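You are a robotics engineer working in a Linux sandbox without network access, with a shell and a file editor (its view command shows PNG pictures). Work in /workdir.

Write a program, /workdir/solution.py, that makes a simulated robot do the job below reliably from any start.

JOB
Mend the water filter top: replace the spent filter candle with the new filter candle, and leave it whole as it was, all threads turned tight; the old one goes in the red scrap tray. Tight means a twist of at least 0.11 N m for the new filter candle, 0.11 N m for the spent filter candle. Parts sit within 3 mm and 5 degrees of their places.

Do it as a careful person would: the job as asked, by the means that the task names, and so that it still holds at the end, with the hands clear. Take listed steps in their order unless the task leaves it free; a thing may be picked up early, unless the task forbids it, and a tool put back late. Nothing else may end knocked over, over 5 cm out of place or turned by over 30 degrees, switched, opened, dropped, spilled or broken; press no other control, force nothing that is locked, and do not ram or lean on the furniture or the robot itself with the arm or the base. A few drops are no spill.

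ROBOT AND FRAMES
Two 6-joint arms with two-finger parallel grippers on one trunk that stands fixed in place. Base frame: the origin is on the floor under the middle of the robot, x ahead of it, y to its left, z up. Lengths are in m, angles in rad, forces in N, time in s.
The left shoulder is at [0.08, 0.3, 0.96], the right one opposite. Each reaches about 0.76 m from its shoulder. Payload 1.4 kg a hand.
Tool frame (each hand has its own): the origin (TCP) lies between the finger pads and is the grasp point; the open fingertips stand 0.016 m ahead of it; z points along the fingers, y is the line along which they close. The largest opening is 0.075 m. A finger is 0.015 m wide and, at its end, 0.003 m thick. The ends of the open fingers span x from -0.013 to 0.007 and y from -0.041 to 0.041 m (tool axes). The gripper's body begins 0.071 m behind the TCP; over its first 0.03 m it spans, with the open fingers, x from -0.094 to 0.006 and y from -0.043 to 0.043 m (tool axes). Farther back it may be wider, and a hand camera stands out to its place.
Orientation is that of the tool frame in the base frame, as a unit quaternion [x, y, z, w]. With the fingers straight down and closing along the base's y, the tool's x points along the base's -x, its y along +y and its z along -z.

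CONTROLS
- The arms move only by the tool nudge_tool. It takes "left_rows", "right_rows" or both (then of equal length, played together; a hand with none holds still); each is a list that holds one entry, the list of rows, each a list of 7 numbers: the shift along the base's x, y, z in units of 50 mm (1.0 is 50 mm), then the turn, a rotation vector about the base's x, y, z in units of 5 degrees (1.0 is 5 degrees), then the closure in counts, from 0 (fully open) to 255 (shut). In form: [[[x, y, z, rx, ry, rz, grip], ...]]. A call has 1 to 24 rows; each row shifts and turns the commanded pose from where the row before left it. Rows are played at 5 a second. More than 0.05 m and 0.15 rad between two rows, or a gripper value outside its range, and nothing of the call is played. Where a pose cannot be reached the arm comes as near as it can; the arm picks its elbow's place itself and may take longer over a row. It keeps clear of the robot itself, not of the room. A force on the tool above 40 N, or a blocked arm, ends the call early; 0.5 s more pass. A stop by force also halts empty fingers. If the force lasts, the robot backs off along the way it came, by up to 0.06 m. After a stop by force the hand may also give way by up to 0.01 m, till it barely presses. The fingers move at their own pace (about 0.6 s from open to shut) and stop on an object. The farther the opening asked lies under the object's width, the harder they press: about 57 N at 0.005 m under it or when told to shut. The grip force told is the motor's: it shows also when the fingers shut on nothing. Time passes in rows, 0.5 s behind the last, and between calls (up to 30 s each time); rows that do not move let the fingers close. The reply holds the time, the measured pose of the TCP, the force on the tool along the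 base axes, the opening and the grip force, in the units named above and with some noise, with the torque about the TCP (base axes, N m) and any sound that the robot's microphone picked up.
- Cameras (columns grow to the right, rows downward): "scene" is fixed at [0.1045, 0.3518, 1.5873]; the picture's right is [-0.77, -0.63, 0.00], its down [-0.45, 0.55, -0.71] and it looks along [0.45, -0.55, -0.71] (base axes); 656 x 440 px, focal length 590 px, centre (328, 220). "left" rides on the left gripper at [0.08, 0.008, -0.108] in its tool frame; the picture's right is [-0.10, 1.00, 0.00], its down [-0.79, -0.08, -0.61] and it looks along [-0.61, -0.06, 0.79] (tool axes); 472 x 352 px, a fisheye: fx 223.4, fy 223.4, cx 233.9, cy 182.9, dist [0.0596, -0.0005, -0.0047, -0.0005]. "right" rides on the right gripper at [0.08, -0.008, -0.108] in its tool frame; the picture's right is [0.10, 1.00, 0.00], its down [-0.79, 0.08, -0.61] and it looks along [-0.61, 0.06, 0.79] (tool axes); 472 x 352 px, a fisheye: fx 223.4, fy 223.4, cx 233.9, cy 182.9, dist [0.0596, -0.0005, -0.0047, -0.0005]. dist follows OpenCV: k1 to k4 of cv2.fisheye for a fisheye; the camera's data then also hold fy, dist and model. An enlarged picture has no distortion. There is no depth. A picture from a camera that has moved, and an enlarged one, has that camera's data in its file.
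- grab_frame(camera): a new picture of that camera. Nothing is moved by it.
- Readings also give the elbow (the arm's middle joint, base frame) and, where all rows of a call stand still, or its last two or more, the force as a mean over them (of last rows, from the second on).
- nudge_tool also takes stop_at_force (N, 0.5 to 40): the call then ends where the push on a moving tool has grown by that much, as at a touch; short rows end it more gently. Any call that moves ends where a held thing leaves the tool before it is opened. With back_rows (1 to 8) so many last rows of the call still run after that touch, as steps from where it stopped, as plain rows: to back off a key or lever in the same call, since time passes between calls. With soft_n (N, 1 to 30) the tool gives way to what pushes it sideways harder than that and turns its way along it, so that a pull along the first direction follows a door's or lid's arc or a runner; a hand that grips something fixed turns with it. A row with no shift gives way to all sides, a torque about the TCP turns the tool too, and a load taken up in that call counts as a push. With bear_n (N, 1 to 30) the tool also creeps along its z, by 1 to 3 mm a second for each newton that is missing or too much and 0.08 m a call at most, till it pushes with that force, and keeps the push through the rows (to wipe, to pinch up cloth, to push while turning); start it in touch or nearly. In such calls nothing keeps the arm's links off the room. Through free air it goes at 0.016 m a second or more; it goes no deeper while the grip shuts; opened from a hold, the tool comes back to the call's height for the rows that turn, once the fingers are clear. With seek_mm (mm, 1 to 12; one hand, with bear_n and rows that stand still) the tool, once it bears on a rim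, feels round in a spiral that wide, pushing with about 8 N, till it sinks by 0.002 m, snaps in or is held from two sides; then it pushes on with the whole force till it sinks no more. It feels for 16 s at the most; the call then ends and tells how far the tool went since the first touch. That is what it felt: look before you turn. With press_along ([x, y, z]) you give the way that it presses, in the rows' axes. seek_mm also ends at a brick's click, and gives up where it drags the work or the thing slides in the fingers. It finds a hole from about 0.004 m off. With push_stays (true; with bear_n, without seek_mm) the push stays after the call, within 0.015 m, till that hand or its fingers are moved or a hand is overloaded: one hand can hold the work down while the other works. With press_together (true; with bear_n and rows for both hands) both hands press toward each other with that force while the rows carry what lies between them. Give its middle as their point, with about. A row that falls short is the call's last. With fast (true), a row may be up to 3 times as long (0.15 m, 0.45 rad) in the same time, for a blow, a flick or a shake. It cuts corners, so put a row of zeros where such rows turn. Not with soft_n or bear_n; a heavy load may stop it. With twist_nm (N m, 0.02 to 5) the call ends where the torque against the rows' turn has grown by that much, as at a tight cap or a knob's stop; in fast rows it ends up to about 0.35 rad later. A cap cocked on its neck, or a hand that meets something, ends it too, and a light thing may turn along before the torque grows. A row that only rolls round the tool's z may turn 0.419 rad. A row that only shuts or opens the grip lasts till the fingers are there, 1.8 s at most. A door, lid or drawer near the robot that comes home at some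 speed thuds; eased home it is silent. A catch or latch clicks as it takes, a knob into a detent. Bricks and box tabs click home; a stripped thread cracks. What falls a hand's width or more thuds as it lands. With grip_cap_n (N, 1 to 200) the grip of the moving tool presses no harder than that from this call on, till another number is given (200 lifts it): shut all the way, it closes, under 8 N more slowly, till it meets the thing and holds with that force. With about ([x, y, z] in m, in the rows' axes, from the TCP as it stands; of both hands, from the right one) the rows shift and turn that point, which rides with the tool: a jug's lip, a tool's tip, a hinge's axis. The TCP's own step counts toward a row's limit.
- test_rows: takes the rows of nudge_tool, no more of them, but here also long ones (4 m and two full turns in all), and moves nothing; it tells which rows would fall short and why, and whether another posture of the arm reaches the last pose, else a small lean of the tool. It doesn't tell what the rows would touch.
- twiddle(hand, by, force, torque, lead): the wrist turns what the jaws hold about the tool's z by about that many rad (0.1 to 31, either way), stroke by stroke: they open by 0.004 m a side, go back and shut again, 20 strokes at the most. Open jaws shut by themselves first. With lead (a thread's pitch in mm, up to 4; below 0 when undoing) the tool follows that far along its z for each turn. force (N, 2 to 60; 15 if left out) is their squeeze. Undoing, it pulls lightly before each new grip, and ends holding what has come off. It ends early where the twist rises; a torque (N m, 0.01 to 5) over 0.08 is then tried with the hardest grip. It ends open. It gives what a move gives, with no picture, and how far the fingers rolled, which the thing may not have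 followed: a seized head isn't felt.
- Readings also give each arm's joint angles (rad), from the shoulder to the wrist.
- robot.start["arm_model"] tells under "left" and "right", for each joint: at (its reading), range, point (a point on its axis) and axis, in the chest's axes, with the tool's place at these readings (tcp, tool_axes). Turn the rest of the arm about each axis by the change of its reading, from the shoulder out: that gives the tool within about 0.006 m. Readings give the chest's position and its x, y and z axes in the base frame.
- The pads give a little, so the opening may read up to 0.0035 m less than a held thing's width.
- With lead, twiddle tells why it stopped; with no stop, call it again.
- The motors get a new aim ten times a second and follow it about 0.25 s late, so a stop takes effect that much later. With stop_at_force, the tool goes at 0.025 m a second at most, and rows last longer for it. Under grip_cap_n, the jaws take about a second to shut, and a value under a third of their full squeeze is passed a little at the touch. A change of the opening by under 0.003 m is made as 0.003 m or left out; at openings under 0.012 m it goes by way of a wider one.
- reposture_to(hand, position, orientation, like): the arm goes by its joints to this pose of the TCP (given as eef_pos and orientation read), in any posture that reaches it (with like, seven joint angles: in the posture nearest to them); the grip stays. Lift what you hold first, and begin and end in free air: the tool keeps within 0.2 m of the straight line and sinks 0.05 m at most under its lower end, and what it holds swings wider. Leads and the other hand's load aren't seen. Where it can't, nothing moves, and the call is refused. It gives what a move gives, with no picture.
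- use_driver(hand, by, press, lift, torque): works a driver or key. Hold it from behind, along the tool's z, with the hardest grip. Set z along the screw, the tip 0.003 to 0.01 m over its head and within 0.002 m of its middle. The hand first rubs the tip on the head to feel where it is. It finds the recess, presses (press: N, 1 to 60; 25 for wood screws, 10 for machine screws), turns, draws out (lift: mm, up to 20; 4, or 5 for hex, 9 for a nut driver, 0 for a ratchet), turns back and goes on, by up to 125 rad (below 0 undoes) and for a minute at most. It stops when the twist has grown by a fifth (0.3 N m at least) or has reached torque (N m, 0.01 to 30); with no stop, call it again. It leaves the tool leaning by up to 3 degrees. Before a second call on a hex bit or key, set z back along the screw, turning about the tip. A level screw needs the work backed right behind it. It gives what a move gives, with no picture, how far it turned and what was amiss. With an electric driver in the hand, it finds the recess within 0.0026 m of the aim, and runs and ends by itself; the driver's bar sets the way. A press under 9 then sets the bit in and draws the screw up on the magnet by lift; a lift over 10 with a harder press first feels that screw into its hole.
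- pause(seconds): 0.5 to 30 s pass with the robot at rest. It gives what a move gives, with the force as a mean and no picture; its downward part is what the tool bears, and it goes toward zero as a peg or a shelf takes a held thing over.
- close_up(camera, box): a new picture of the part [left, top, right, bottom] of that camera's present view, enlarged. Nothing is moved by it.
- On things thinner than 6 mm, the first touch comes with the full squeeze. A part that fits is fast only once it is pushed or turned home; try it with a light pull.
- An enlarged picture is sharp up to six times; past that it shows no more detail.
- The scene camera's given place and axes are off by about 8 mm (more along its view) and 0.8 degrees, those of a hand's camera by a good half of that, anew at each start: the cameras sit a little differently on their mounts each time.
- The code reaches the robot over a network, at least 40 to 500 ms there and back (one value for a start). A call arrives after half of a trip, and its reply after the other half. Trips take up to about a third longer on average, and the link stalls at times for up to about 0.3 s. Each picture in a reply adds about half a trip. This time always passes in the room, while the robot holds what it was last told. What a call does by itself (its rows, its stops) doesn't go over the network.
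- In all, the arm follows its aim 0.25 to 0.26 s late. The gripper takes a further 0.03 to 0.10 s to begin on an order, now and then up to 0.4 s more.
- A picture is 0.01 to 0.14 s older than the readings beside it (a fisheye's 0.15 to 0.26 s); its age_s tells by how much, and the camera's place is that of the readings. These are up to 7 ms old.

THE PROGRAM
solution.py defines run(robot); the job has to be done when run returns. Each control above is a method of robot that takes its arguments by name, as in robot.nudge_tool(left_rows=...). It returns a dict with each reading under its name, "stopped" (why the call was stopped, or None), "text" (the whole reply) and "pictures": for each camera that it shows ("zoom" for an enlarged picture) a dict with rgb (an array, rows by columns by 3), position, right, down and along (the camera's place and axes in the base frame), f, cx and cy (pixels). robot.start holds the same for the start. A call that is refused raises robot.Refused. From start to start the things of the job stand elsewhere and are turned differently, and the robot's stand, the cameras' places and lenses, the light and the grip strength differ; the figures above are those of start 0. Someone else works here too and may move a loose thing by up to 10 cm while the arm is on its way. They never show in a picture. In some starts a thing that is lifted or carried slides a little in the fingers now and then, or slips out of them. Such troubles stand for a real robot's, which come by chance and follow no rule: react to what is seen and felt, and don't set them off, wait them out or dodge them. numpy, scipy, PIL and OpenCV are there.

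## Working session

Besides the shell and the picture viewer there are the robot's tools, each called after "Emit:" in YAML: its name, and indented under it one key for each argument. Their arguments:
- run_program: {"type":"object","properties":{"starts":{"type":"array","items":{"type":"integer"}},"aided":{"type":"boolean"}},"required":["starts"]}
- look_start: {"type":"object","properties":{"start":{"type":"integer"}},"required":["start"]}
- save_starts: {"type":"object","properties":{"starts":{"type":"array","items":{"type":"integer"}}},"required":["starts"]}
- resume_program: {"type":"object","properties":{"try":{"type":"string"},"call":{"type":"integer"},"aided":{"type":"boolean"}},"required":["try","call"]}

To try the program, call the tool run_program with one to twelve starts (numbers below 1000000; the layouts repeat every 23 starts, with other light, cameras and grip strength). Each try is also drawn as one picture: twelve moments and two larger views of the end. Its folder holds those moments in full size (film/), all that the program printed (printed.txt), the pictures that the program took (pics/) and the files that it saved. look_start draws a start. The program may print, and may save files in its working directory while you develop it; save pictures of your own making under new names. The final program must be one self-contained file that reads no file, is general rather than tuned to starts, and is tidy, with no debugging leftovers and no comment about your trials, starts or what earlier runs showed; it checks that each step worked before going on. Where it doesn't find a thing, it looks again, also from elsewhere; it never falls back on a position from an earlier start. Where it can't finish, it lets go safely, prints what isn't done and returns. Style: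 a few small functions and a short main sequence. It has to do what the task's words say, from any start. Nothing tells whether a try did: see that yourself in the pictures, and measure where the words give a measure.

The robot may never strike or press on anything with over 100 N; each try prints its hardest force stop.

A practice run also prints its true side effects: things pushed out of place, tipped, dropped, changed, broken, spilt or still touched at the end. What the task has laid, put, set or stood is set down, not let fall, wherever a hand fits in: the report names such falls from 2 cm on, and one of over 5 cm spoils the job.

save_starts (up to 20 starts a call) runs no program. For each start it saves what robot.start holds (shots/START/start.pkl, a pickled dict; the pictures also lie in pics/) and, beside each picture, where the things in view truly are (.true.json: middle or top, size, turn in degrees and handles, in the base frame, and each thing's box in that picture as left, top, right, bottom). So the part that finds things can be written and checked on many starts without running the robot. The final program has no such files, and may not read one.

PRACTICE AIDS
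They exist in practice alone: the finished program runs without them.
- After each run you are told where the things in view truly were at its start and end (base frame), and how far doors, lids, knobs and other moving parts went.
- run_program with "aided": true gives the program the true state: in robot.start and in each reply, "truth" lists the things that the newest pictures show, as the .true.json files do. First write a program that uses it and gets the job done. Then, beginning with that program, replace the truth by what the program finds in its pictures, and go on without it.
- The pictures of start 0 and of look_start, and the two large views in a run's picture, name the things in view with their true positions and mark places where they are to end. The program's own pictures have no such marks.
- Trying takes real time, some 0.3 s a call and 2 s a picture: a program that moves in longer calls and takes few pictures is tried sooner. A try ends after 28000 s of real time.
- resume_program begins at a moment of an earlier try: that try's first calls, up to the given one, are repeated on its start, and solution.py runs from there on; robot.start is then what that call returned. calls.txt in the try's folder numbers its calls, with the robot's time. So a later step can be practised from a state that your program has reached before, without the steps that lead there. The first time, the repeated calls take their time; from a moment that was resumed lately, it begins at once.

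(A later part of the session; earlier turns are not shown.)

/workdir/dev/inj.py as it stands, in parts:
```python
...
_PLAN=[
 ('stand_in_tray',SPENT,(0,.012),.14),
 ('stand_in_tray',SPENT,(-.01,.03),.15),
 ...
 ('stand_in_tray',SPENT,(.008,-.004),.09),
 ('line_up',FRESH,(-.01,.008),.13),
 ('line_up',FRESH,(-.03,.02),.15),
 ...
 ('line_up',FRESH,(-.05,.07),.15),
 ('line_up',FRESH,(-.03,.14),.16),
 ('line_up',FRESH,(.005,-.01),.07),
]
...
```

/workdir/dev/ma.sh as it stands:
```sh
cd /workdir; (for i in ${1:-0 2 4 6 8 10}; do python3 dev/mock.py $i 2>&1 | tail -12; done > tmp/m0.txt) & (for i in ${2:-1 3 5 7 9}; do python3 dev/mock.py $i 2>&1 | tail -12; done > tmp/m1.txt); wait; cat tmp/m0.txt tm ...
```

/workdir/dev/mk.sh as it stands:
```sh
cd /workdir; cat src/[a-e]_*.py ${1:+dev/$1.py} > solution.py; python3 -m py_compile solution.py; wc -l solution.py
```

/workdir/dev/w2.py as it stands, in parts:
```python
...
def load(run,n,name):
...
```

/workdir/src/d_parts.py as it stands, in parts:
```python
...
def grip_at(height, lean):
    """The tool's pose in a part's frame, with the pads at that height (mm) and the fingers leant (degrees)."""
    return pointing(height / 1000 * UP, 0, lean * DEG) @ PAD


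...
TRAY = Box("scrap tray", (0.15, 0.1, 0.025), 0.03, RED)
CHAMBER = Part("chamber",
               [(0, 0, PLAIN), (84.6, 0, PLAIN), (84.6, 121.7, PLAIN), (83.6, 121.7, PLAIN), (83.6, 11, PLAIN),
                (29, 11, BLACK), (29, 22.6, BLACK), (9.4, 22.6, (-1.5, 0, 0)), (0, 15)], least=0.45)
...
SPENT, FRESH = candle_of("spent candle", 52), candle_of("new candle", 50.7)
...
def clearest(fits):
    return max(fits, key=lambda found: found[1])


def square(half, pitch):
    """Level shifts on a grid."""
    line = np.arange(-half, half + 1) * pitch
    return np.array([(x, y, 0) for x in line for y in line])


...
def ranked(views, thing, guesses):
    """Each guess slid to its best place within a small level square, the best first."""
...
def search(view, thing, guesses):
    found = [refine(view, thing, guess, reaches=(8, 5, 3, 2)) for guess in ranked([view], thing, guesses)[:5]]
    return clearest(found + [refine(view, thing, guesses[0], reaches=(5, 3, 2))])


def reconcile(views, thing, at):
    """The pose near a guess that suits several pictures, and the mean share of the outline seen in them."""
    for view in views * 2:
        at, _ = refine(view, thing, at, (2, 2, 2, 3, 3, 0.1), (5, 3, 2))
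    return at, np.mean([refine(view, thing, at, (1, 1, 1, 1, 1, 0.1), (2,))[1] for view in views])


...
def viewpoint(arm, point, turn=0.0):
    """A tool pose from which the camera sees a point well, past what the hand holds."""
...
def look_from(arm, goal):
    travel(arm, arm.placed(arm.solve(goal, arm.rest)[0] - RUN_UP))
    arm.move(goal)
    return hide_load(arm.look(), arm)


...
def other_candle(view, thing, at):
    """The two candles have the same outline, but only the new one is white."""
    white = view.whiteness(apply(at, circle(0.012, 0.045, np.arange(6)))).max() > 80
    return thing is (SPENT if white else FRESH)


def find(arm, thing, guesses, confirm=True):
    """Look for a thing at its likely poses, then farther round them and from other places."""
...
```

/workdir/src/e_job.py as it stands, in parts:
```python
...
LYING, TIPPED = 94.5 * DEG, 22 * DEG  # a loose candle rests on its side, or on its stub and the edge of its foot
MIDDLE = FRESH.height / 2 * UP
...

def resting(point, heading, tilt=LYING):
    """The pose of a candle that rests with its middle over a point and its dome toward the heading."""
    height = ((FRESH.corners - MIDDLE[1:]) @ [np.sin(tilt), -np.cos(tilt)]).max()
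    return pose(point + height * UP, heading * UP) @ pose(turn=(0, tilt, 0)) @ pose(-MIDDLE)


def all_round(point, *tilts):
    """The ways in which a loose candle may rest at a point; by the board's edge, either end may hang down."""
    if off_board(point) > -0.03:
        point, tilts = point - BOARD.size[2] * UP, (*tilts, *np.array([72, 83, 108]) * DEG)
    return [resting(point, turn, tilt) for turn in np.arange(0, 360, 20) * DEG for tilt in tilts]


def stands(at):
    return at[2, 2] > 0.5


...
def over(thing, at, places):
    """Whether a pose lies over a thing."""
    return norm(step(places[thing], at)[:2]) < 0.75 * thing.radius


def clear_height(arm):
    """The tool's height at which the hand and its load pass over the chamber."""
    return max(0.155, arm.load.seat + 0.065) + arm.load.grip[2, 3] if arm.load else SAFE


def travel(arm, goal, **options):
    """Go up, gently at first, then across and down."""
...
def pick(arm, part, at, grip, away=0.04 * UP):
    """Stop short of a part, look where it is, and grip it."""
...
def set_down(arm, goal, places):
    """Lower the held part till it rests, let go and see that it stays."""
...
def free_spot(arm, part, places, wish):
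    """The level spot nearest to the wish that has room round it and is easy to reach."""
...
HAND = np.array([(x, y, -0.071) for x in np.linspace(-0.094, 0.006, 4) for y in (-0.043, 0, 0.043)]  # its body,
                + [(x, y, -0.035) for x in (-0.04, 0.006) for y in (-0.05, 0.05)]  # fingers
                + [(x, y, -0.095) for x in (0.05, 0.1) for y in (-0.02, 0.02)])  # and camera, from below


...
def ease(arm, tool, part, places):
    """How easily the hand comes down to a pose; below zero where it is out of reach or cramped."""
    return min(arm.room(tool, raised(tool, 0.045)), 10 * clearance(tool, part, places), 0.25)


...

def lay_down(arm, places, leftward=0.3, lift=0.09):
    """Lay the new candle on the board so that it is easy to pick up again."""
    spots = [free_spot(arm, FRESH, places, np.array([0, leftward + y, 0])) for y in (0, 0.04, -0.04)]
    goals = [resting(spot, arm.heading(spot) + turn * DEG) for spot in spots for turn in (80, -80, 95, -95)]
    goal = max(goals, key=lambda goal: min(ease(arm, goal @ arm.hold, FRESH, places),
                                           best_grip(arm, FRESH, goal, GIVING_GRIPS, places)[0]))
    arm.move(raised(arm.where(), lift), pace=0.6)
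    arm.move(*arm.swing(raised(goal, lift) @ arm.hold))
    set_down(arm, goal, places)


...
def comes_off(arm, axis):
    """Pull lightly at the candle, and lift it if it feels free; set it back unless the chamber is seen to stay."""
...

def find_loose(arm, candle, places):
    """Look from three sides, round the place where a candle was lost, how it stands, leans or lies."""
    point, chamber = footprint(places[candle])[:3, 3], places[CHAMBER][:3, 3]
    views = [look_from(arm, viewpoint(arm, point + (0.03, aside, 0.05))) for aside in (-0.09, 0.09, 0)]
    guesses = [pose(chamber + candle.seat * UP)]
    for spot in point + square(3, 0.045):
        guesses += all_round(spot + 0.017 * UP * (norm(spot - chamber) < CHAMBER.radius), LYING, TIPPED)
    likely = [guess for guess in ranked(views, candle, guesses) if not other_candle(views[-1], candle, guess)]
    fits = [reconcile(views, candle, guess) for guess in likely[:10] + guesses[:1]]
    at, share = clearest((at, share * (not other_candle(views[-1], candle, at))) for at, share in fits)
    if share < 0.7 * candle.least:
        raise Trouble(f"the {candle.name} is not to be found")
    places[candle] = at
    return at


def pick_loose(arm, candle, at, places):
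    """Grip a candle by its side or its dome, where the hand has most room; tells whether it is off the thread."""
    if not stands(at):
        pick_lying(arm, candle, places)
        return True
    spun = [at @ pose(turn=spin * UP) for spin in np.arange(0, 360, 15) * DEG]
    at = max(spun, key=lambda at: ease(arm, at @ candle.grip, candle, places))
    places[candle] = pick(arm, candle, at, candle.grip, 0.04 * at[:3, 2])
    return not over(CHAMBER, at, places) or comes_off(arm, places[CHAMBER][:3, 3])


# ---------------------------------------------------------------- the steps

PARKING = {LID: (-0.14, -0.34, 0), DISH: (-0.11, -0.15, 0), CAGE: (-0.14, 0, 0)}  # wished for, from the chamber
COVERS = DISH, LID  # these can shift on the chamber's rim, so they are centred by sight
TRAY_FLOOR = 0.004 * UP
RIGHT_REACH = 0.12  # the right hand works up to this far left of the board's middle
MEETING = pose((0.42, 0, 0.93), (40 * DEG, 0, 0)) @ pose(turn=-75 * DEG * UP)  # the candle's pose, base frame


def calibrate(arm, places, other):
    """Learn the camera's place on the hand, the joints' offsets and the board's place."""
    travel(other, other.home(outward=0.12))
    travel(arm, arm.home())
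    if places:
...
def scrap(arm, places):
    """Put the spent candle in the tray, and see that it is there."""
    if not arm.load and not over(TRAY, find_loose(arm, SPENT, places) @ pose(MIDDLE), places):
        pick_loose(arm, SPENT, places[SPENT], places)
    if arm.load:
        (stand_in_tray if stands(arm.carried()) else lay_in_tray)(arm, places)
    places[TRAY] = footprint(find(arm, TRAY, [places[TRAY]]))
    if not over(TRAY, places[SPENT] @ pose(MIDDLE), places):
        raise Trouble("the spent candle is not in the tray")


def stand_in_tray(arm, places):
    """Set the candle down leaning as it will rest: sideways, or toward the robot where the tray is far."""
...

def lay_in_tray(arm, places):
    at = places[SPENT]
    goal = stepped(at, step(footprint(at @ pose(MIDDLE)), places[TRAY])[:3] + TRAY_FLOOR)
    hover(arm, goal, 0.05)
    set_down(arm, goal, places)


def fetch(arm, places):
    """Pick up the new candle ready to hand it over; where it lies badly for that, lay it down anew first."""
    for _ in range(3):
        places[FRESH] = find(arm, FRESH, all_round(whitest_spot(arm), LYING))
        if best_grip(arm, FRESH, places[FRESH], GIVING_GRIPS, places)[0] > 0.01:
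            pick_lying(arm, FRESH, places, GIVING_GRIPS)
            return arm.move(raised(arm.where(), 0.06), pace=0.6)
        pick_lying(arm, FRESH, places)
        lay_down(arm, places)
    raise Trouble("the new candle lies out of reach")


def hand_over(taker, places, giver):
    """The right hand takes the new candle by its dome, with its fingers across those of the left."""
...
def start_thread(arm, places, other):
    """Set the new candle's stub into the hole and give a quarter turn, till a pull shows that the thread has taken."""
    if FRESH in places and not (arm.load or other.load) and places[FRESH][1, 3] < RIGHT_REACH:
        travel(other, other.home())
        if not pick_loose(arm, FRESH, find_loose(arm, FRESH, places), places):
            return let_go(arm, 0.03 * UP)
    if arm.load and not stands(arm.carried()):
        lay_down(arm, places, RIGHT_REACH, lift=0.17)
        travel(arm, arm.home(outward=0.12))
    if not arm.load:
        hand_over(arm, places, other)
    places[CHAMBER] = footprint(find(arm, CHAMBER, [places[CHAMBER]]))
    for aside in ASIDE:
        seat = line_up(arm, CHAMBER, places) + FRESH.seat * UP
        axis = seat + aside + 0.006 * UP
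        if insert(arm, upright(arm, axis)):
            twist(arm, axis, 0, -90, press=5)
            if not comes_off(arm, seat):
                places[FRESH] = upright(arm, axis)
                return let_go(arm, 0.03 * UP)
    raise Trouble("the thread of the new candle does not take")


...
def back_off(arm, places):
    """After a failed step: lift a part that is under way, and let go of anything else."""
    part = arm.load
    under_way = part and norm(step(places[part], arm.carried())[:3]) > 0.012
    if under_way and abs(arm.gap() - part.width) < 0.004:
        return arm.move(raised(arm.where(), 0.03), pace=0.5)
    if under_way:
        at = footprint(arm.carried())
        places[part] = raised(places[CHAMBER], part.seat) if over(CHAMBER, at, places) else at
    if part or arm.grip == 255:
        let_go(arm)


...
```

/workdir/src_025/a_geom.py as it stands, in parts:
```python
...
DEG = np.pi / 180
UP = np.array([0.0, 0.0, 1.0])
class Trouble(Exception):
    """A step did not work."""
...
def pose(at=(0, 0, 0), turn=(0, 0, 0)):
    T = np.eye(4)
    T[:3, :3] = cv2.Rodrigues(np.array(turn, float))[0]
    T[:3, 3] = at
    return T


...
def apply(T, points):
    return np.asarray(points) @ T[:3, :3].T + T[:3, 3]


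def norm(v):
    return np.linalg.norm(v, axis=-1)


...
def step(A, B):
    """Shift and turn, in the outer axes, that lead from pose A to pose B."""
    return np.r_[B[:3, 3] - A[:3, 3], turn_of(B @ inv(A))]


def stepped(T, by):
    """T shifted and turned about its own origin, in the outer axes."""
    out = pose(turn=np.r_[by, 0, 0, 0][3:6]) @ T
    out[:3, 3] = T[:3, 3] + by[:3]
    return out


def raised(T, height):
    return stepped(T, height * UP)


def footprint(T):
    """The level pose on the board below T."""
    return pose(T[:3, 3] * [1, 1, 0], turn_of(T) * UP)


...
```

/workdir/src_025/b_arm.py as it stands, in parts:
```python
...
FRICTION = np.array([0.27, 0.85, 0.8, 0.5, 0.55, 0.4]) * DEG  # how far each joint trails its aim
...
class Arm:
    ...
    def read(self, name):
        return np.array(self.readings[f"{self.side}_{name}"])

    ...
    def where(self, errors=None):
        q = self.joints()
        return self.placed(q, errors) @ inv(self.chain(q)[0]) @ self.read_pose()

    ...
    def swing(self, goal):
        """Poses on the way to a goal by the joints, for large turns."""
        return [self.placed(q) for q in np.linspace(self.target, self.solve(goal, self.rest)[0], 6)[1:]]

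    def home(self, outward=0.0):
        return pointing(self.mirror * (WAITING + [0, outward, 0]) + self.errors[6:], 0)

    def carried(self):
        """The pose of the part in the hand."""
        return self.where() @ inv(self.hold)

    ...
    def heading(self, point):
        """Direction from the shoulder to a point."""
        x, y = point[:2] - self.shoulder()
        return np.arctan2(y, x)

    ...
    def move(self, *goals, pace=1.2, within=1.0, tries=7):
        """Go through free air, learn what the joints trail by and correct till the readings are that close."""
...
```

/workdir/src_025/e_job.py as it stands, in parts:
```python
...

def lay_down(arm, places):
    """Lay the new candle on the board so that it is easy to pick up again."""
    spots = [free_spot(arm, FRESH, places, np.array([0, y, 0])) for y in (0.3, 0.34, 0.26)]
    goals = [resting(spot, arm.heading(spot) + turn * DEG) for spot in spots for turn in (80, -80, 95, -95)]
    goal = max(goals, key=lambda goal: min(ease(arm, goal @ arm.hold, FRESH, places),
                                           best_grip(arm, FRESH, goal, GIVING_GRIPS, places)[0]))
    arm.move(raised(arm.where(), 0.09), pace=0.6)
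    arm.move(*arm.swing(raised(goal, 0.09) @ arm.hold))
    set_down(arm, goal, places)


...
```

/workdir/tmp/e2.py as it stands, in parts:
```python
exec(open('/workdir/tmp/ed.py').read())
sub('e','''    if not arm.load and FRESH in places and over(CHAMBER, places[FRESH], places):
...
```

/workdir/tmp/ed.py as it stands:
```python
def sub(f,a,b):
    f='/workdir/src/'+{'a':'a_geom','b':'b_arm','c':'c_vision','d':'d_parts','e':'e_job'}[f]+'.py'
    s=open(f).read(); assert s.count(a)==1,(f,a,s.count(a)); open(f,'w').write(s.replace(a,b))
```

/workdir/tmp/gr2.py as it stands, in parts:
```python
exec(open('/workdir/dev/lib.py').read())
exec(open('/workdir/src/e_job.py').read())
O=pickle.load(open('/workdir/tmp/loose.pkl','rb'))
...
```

```bash
cd /workdir; python3 dev/mock.py f0 f1 f2 f3 f4 f5 f6 f7 f8 f9 f10 f11 f12 f13 f14 f15 f16 f17 f18 f19 f20 f21 f22 > tmp/f_before.txt 2>&1; cat > tmp/e3.py <<'E'
exec(open('/workdir/tmp/ed.py').read())
s=open('/workdir/src/e_job.py').read()
a=s.index('def find_loose'); b=s.index('# ---------------------------------------------------------------- the steps')
s=s[:a]+'''def find_loose(arm, candle, places):
    """Look from three sides how a candle stands, leans or lies: where it was lost, then farther round."""
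    for aside in (0, 0, 0), (-0.12, 0, 0), (0, 0.15, 0), (0, -0.15, 0):
        point, chamber = footprint(places[candle])[:3, 3] + aside, places[CHAMBER][:3, 3]
        views = [look_from(arm, viewpoint(arm, point + (0, y, 0.05))) for y in (-0.09, 0.09, 0)]
        guesses = [pose(chamber + candle.seat * UP)]
        for spot in point + square(3, 0.045):
            guesses += all_round(spot + 0.017 * UP * (norm(spot - chamber) < CHAMBER.radius), LYING, TIPPED)
        likely = [guess for guess in ranked(views, candle, guesses) if not other_candle(views[-1], candle, guess)]
        at, share = clearest(reconcile(views, candle, guess) for guess in likely[:12] + guesses[:1])
        if share > 0.9 * candle.least and not other_candle(views[-1], candle, at):
            places[candle] = at
            return at
    raise Trouble(f"the {candle.name} is not to be found")


def pick_loose(arm, candle, at, places):
    """Grip a candle where the hand has most room, as usual if that will do; tells whether it is off the thread."""
    places[CHAMBER] = footprint(find(arm, CHAMBER, [places[CHAMBER]]))
    spun = [at @ pose(turn=spin * UP) for spin in np.arange(0, 360, 15) * DEG]
    grips = [candle.grip] + [grip_at(48, lean) for lean in range(-100, 101, 10)]
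    options = [(ease(arm, at @ grip, candle, places) + 0.1 * (grip is candle.grip), at, grip)
               for at in spun for grip in grips if (at @ grip)[2, 2] < -0.85]
    score, at, grip = max(options, key=lambda option: option[0])
    if score < -0.15:
        raise Trouble(f"the {candle.name} lies out of reach")
    at = places[candle] = pick(arm, candle, at, grip, -0.06 * (at @ grip)[:3, 2])
    return not (stands(at) and over(CHAMBER, at, places)) or comes_off(arm, places[CHAMBER][:3, 3])


def held_as_usual(arm):
    return norm(step(arm.hold, arm.load.grip)[3:]) < 7 * DEG


def carry_to(arm, point, places):
    """Set a candle down at a point, leaning as it was found and turned as is easiest."""
    at = places[arm.load]
    at = stepped(at, rest_height(np.arccos(at[2, 2])) * UP - apply(at, MIDDLE))
    goals = [pose(point, turn * UP) @ at for turn in np.arange(0, 360, 20) * DEG]
    goal = max(goals, key=lambda goal: ease(arm, goal @ arm.hold, arm.load, places))
    arm.move(raised(arm.where(), clear_height(arm) - arm.where()[2, 3]), pace=0.6)
    arm.move(*arm.swing(raised(goal, 0.15) @ arm.hold))
    set_down(arm, goal, places)


'''+s[b:]
a=s.index('def lay_in_tray'); b=s.index('def fetch(')
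s=s[:a]+s[b:]
open('/workdir/src/e_job.py','w').write(s)
sub('e','''def resting(point, heading, tilt=LYING):
    """The pose of a candle that rests with its middle over a point and its dome toward the heading."""
    height = ((FRESH.corners - MIDDLE[1:]) @ [np.sin(tilt), -np.cos(tilt)]).max()
    return pose(point + height * UP, heading * UP) @ pose(turn=(0, tilt, 0)) @ pose(-MIDDLE)
''','''def rest_height(tilt):
    return ((FRESH.corners - MIDDLE[1:]) @ [np.sin(tilt), -np.cos(tilt)]).max()


def resting(point, heading, tilt=LYING):
    """The pose of a candle that rests with its middle over a point and its dome toward the heading."""
    return pose(point + rest_height(tilt) * UP, heading * UP) @ pose(turn=(0, tilt, 0)) @ pose(-MIDDLE)
''')
sub('e','''    if arm.load:
        (stand_in_tray if stands(arm.carried()) else lay_in_tray)(arm, places)
''','''    if arm.load and held_as_usual(arm):
        stand_in_tray(arm, places)
    elif arm.load:
        carry_to(arm, places[TRAY][:3, 3] + TRAY_FLOOR, places)
''')
sub('e','''    if arm.load and not stands(arm.carried()):
        lay_down(arm, places, RIGHT_REACH, lift=0.17)
        travel(arm, arm.home(outward=0.12))
    if not arm.load:
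        hand_over(arm, places, other)
''','''    if arm.load and not held_as_usual(arm):
        carry_to(arm, free_spot(arm, FRESH, places, BETWEEN_HANDS), places)
        if stands(places[FRESH]):
            raise Trouble("the new candle has to be gripped anew")
        travel(arm, arm.home(outward=0.12))
    if not arm.load:
        hand_over(arm, places, other)
''')
sub('e','''RIGHT_REACH = 0.12  # the right hand works up to this far left of the board's middle
''','''RIGHT_REACH = 0.12  # the right hand works up to this far left of the board's middle
BETWEEN_HANDS = np.array([-0.1, 0.03, 0])
''')
sub('e','''def lay_down(arm, places, leftward=0.3, lift=0.09):
    """Lay the new candle on the board so that it is easy to pick up again."""
    spots = [free_spot(arm, FRESH, places, np.array([0, leftward + y, 0])) for y in (0, 0.04, -0.04)]
''','''def lay_down(arm, places):
    """Lay the new candle on the board so that it is easy to pick up again."""
    spots = [free_spot(arm, FRESH, places, np.array([0, y, 0])) for y in (0.3, 0.34, 0.26)]
''')
sub('e','''    arm.move(raised(arm.where(), lift), pace=0.6)
    arm.move(*arm.swing(raised(goal, lift) @ arm.hold))
''','''    arm.move(raised(arm.where(), 0.09), pace=0.6)
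    arm.move(*arm.swing(raised(goal, 0.09) @ arm.hold))
''')
sub('e','''                + [(x, y, -0.035) for x in (-0.04, 0.006) for y in (-0.05, 0.05)]  # fingers
                + [(x, y, -0.095) for x in (0.05, 0.1) for y in (-0.02, 0.02)])  # and camera, from below
''','''                + [(x, y, z) for z in (-0.035, -0.053) for x in (z - 0.003, 0.006) for y in (-0.053, 0.053)]  # fingers
                + [(x, y, -0.095) for x in (0.025, 0.05, 0.1) for y in (-0.02, 0.02)])  # and camera, from below
''')
sub('e','''    part = arm.load
    under_way =''','''    part, arm.sag, arm.friction = arm.load, np.zeros(6), FRICTION  # what was learnt against an obstacle is void
    under_way =''')
E
python3 tmp/e3.py; python3 dev/mock.py f0 f1 f2 f3 f4 f5 f6 f7 f8 f9 f10 f11 f12 f13 f14 f15 f16 f17 f18 f19 f20 f21 f22 > tmp/f_after.txt 2>&1; diff tmp/f_before.txt tmp/f_after.txt; cut -c1-150 tmp/f_after.txt; grep -h "check_hold.clearest" runs/025*/dev.txt | grep -i "candle\|new can\|spent" | awk '{print $6,$7,$8,$9,$10,$11,$12,$13,$14}' | head -20
```

```text
18c18
< == 17 [ 0.5  -0.01] [0.03 0.06] [ -0.11   0.42 103.  ] ['F90', 'S115'] time 68 {}
---
> == 17 [ 0.5  -0.01] [0.03 0.06] [ -0.11   0.42 103.  ] ['F90', 'S115'] time 69 {}
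== 0 [ 0.55 -0.11] [-0.02 -0.01] [-0.04  0.26 13.  ] ['F65', 'S107'] time 79 {}
== 1 [ 0.5  -0.01] [0.02 0.08] [ -0.02   0.27 141.  ] ['F65', 'S115'] time 75 {}
== 2 [ 0.5  -0.01] [-0.07  0.12] [-0.04  0.31 96.  ] ['F65', 'S115'] time 72 {}
== 3 [ 0.55 -0.16] [-0.04  0.08] [  -0.04    0.22 -102.  ] ['S107'] time 26 {}
== 4 [ 0.55 -0.16] [0.   0.05] [  -0.02    0.33 -118.  ] ['S115'] time 26 {}
== 5 [ 0.5  -0.11] [-0.09  0.13] [ -0.01   0.31 -46.  ] ['S115'] time 26 {}
== 6 [ 0.55 -0.16] [0.05 0.01] [  -0.05    0.28 -151.  ] ['S115'] time 26 {}
== 7 [ 0.4  -0.06] [0.03 0.05] [  0.01   0.33 -18.  ] ['S115'] time 28 {}
== 8 [ 0.5  -0.16] [-0.   -0.01] [ 0.    0.22 17.  ] ['F65', 'S115'] time 69 {}
== 9 [ 0.55 -0.11] [-0.07  0.11] [-0.    0.27 94.  ] ['F73', 'S107'] time 75 {}
== 10 [ 0.55 -0.01] [0.05 0.13] [ 0.03  0.22 90.  ] ['F65', 'S107'] time 74 {}
== 11 [ 0.45 -0.11] [-0.03  0.11] [-0.02  0.34  8.  ] ['S107'] time 32 {}
== 12 [ 0.55 -0.16] [0.   0.08] [ -0.04   0.2  -77.  ] ['S115'] time 27 {}
== 13 [ 0.45 -0.06] [-0.13  0.04] [  0.04   0.06 130.  ] ['S107'] time 33 {}
== 14 [ 0.45 -0.06] [-0.05  0.16] [  -0.02    0.46 -145.     72.  ] ['S72', 'S107'] time 70 {'fetch.pick_lying.pick.close_on basket': np.float64(0.001
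== 15 [ 0.5  -0.01] [-0.1   0.03] [ -0.03   0.27 -17.  ] ['S115'] time 27 {}
== 16 [ 0.5  -0.11] [-0.02  0.02] [  0.     0.23 -66.  ] ['S115'] time 27 {}
== 17 [ 0.5  -0.01] [0.03 0.06] [ -0.11   0.42 103.  ] ['F90', 'S115'] time 69 {}
== 18 [ 0.5  -0.06] [-0.06  0.09] [ 0.01  0.27 22.  ] ['F65', 'S115'] time 68 {}
== 19 [ 0.5  -0.06] [-0.13  0.05] [ 0.02  0.36 35.  ] ['F90', 'S115'] time 69 {}
== 20 [ 0.55 -0.06] [-0.14 -0.01] [ -0.08   0.16 168.  ] ['S115'] time 32 {}
== 21 [ 0.4  -0.01] [-0.05  0.14] [0.03 0.32 0.  ] ['S107'] time 28 {}
== 22 [ 0.5  -0.01] [0.01 0.02] [ -0.04   0.25 -37.  ] ['S115'] time 27 {}
0.75 [-144.2 -201.7 69.1] tilt [-0.5 0.2] T[-143. -204.
0.76 [-144.1 -201.7 69. ] tilt [-0.5 0.2] T[-143.
0.76 [-144.1 -201.7 69. ] tilt [-0.5 0.2] T[-143.
c 0.71 [ 13.9 82.2 119.9] tilt [-6.2 -4.7]
c 0.73 [ 13.9 82.2 119.9] tilt [-6.2 -4.7]
c 0.50 [ 19.9 86.7 105.6] tilt [-5. -4.1]
can 0.73 [-79.2 -15.1 212.7] tilt az-91 el49 T[-79.
can 0.71 [-79.2 -15.1 212.7] tilt az-91 el49 T[-79.
can 0.73 [-79.2 -15.1 212.7] tilt az-91 el49 T[-79.
can 0.63 [ -4.2 -197.7 135.2] tilt [-0.4 -0.3]
can 0.65 [ -4.1 -197.7 135. ] tilt [-0.5
can 0.67 [ -3.9 -197.6 134.9] tilt [-0.6 -0.3]
0.74 [ -2.4 -197.8 145.7] tilt [0.2 0.1] T[
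0.72 [ -2.3 -197.8 145.7] tilt [0.2 0.1] T[
0.72 [ -2.3 -197.8 145.6] tilt [0.2 0.1] T[
0.77 [-145.4 -201.1 71.5] tilt [-0.3 0. ] T[-146.
0.79 [-145.3 -201. 71.5] tilt [-0.3 0.1] T[-146. -204.
0.76 [-145.3 -201.1 71.4] tilt [-0.3 -0.1] T[-146. -204.
c 0.64 [-70. 139.8 137.3] tilt [-3.3 -3.1] T[-68.
c 0.64 [-69.9 139.9 137.1] tilt [-3.4 -3.2] T[-68.
```

```bash
cd /workdir; cat > tmp/gr3.py <<'E'
exec(open('/workdir/dev/lib.py').read())
O=pickle.load(open('/workdir/tmp/loose.pkl','rb'))
for s,(at,b,ch) in O.items():
    V=views('/workdir/runs/026_start%d'%s); ids=[i for i in V if 'find_loose' in V[i].tag][:3]
    r=[search(V[i],CHAMBER,[pose((0,-.2,0))]) for i in ids]
    print(s,(ch*1000).round(),[((a[:3,3]*1000).round().tolist(),round(float(x),2)) for a,x in r])
E
python3 tmp/gr3.py
```

```text
0 [   0. -199.   60.] [([1.0, -200.0, 1.0], 0.66), ([2.0, -200.0, -2.0], 0.62), ([-3.0, -200.0, 1.0], 0.63)]
1 [  -2. -199.   60.] [([-3.0, -198.0, 0.0], 0.61), ([-3.0, -196.0, 0.0], 0.64), ([-3.0, -197.0, -2.0], 0.76)]
2 [   2. -198.   60.] [([2.0, -195.0, -1.0], 0.66), ([-1.0, -194.0, -1.0], 0.69), ([2.0, -194.0, -2.0], 0.69)]
4 [   1. -201.   60.] [([-2.0, -199.0, -2.0], 0.64), ([-5.0, -198.0, -4.0], 0.82), ([-3.0, -199.0, -4.0], 0.7)]
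5 [   0. -201.   60.] [([1.0, -199.0, 1.0], 0.66), ([-4.0, -199.0, -2.0], 0.66), ([-1.0, -199.0, -1.0], 0.69)]
6 [   0. -199.   60.] [([0.0, -199.0, 1.0], 0.64), ([-1.0, -199.0, -3.0], 0.67), ([-3.0, -199.0, -1.0], 0.58)]
7 [  -3. -196.   60.] [([-3.0, -193.0, 0.0], 0.71), ([-6.0, -191.0, -1.0], 0.78), ([-4.0, -192.0, -1.0], 0.7)]
8 [   2. -205.   60.] [([3.0, -202.0, 2.0], 0.57), ([-3.0, -202.0, 1.0], 0.73), ([1.0, -203.0, -2.0], 0.73)]
9 [   1. -200.   60.] [([-0.0, -200.0, -2.0], 0.65), ([-2.0, -201.0, -4.0], 0.76), ([-1.0, -200.0, -2.0], 0.7)]
10 [   0. -200.   60.] [([-4.0, -197.0, -1.0], 0.7), ([-4.0, -197.0, -3.0], 0.88), ([-5.0, -196.0, 0.0], 0.8)]
11 [   2. -201.   60.] [([4.0, -199.0, -1.0], 0.59), ([-1.0, -201.0, -2.0], 0.67), ([1.0, -200.0, -2.0], 0.77)]
```

```bash
cd /workdir; python3 - <<'E'
exec(open('/workdir/tmp/ed.py').read())
sub('e','[3:]) < 7 * DEG','[3:]) < 15 * DEG')
s=open('dev/inj2.py').read()
s=s.replace("('stand_in_tray',SPENT,(0,.012),.14)","('stand_in_tray',SPENT,(.03,.015),.14)").replace("('line_up',FRESH,(-.01,.008),.13)","('line_up',FRESH,(-.035,-.01),.13)").replace("('line_up',FRESH,(.005,-.01),.07)","('line_up',FRESH,(.018,-.02),.12)").replace("('line_up',FRESH,(-.03,.14),.16)","('line_up',FRESH,(-.02,.11),.16)")
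open('dev/inj2.py','w').write(s)
E
cat dev/rec2.py dev/inj2.py > dev/inj.py; bash dev/mk.sh inj; bash dev/ma.sh "0" "7"
```

```text
1387 solution.py
== 0 time 667 calls 309 pics 64 {'new c': [-0.0, -200.0, 21.0], 'lid': [5.0, -200.0, 119.0], 'strai': [5.0, -200.0, 107.0], 'candl': [5.0, -200.0, 12.0], 'spent': [-10.0, -25.0, 5.0]}
{'calibrate': 47, 'survey': 15, 'lift_out': 74, 'unscrew': 136, 'scrap': 22, 'start_thread': 125, 'tighten': 145, 'put_back': 97, 'withdraw': 5}
== 7 time 622 calls 286 pics 56 {'new c': [0.0, -200.0, 21.0], 'lid': [4.0, -199.0, 119.0], 'strai': [4.0, -199.0, 107.0], 'candl': [4.0, -199.0, 12.0], 'spent': [42.0, 39.0, 5.0]}
```

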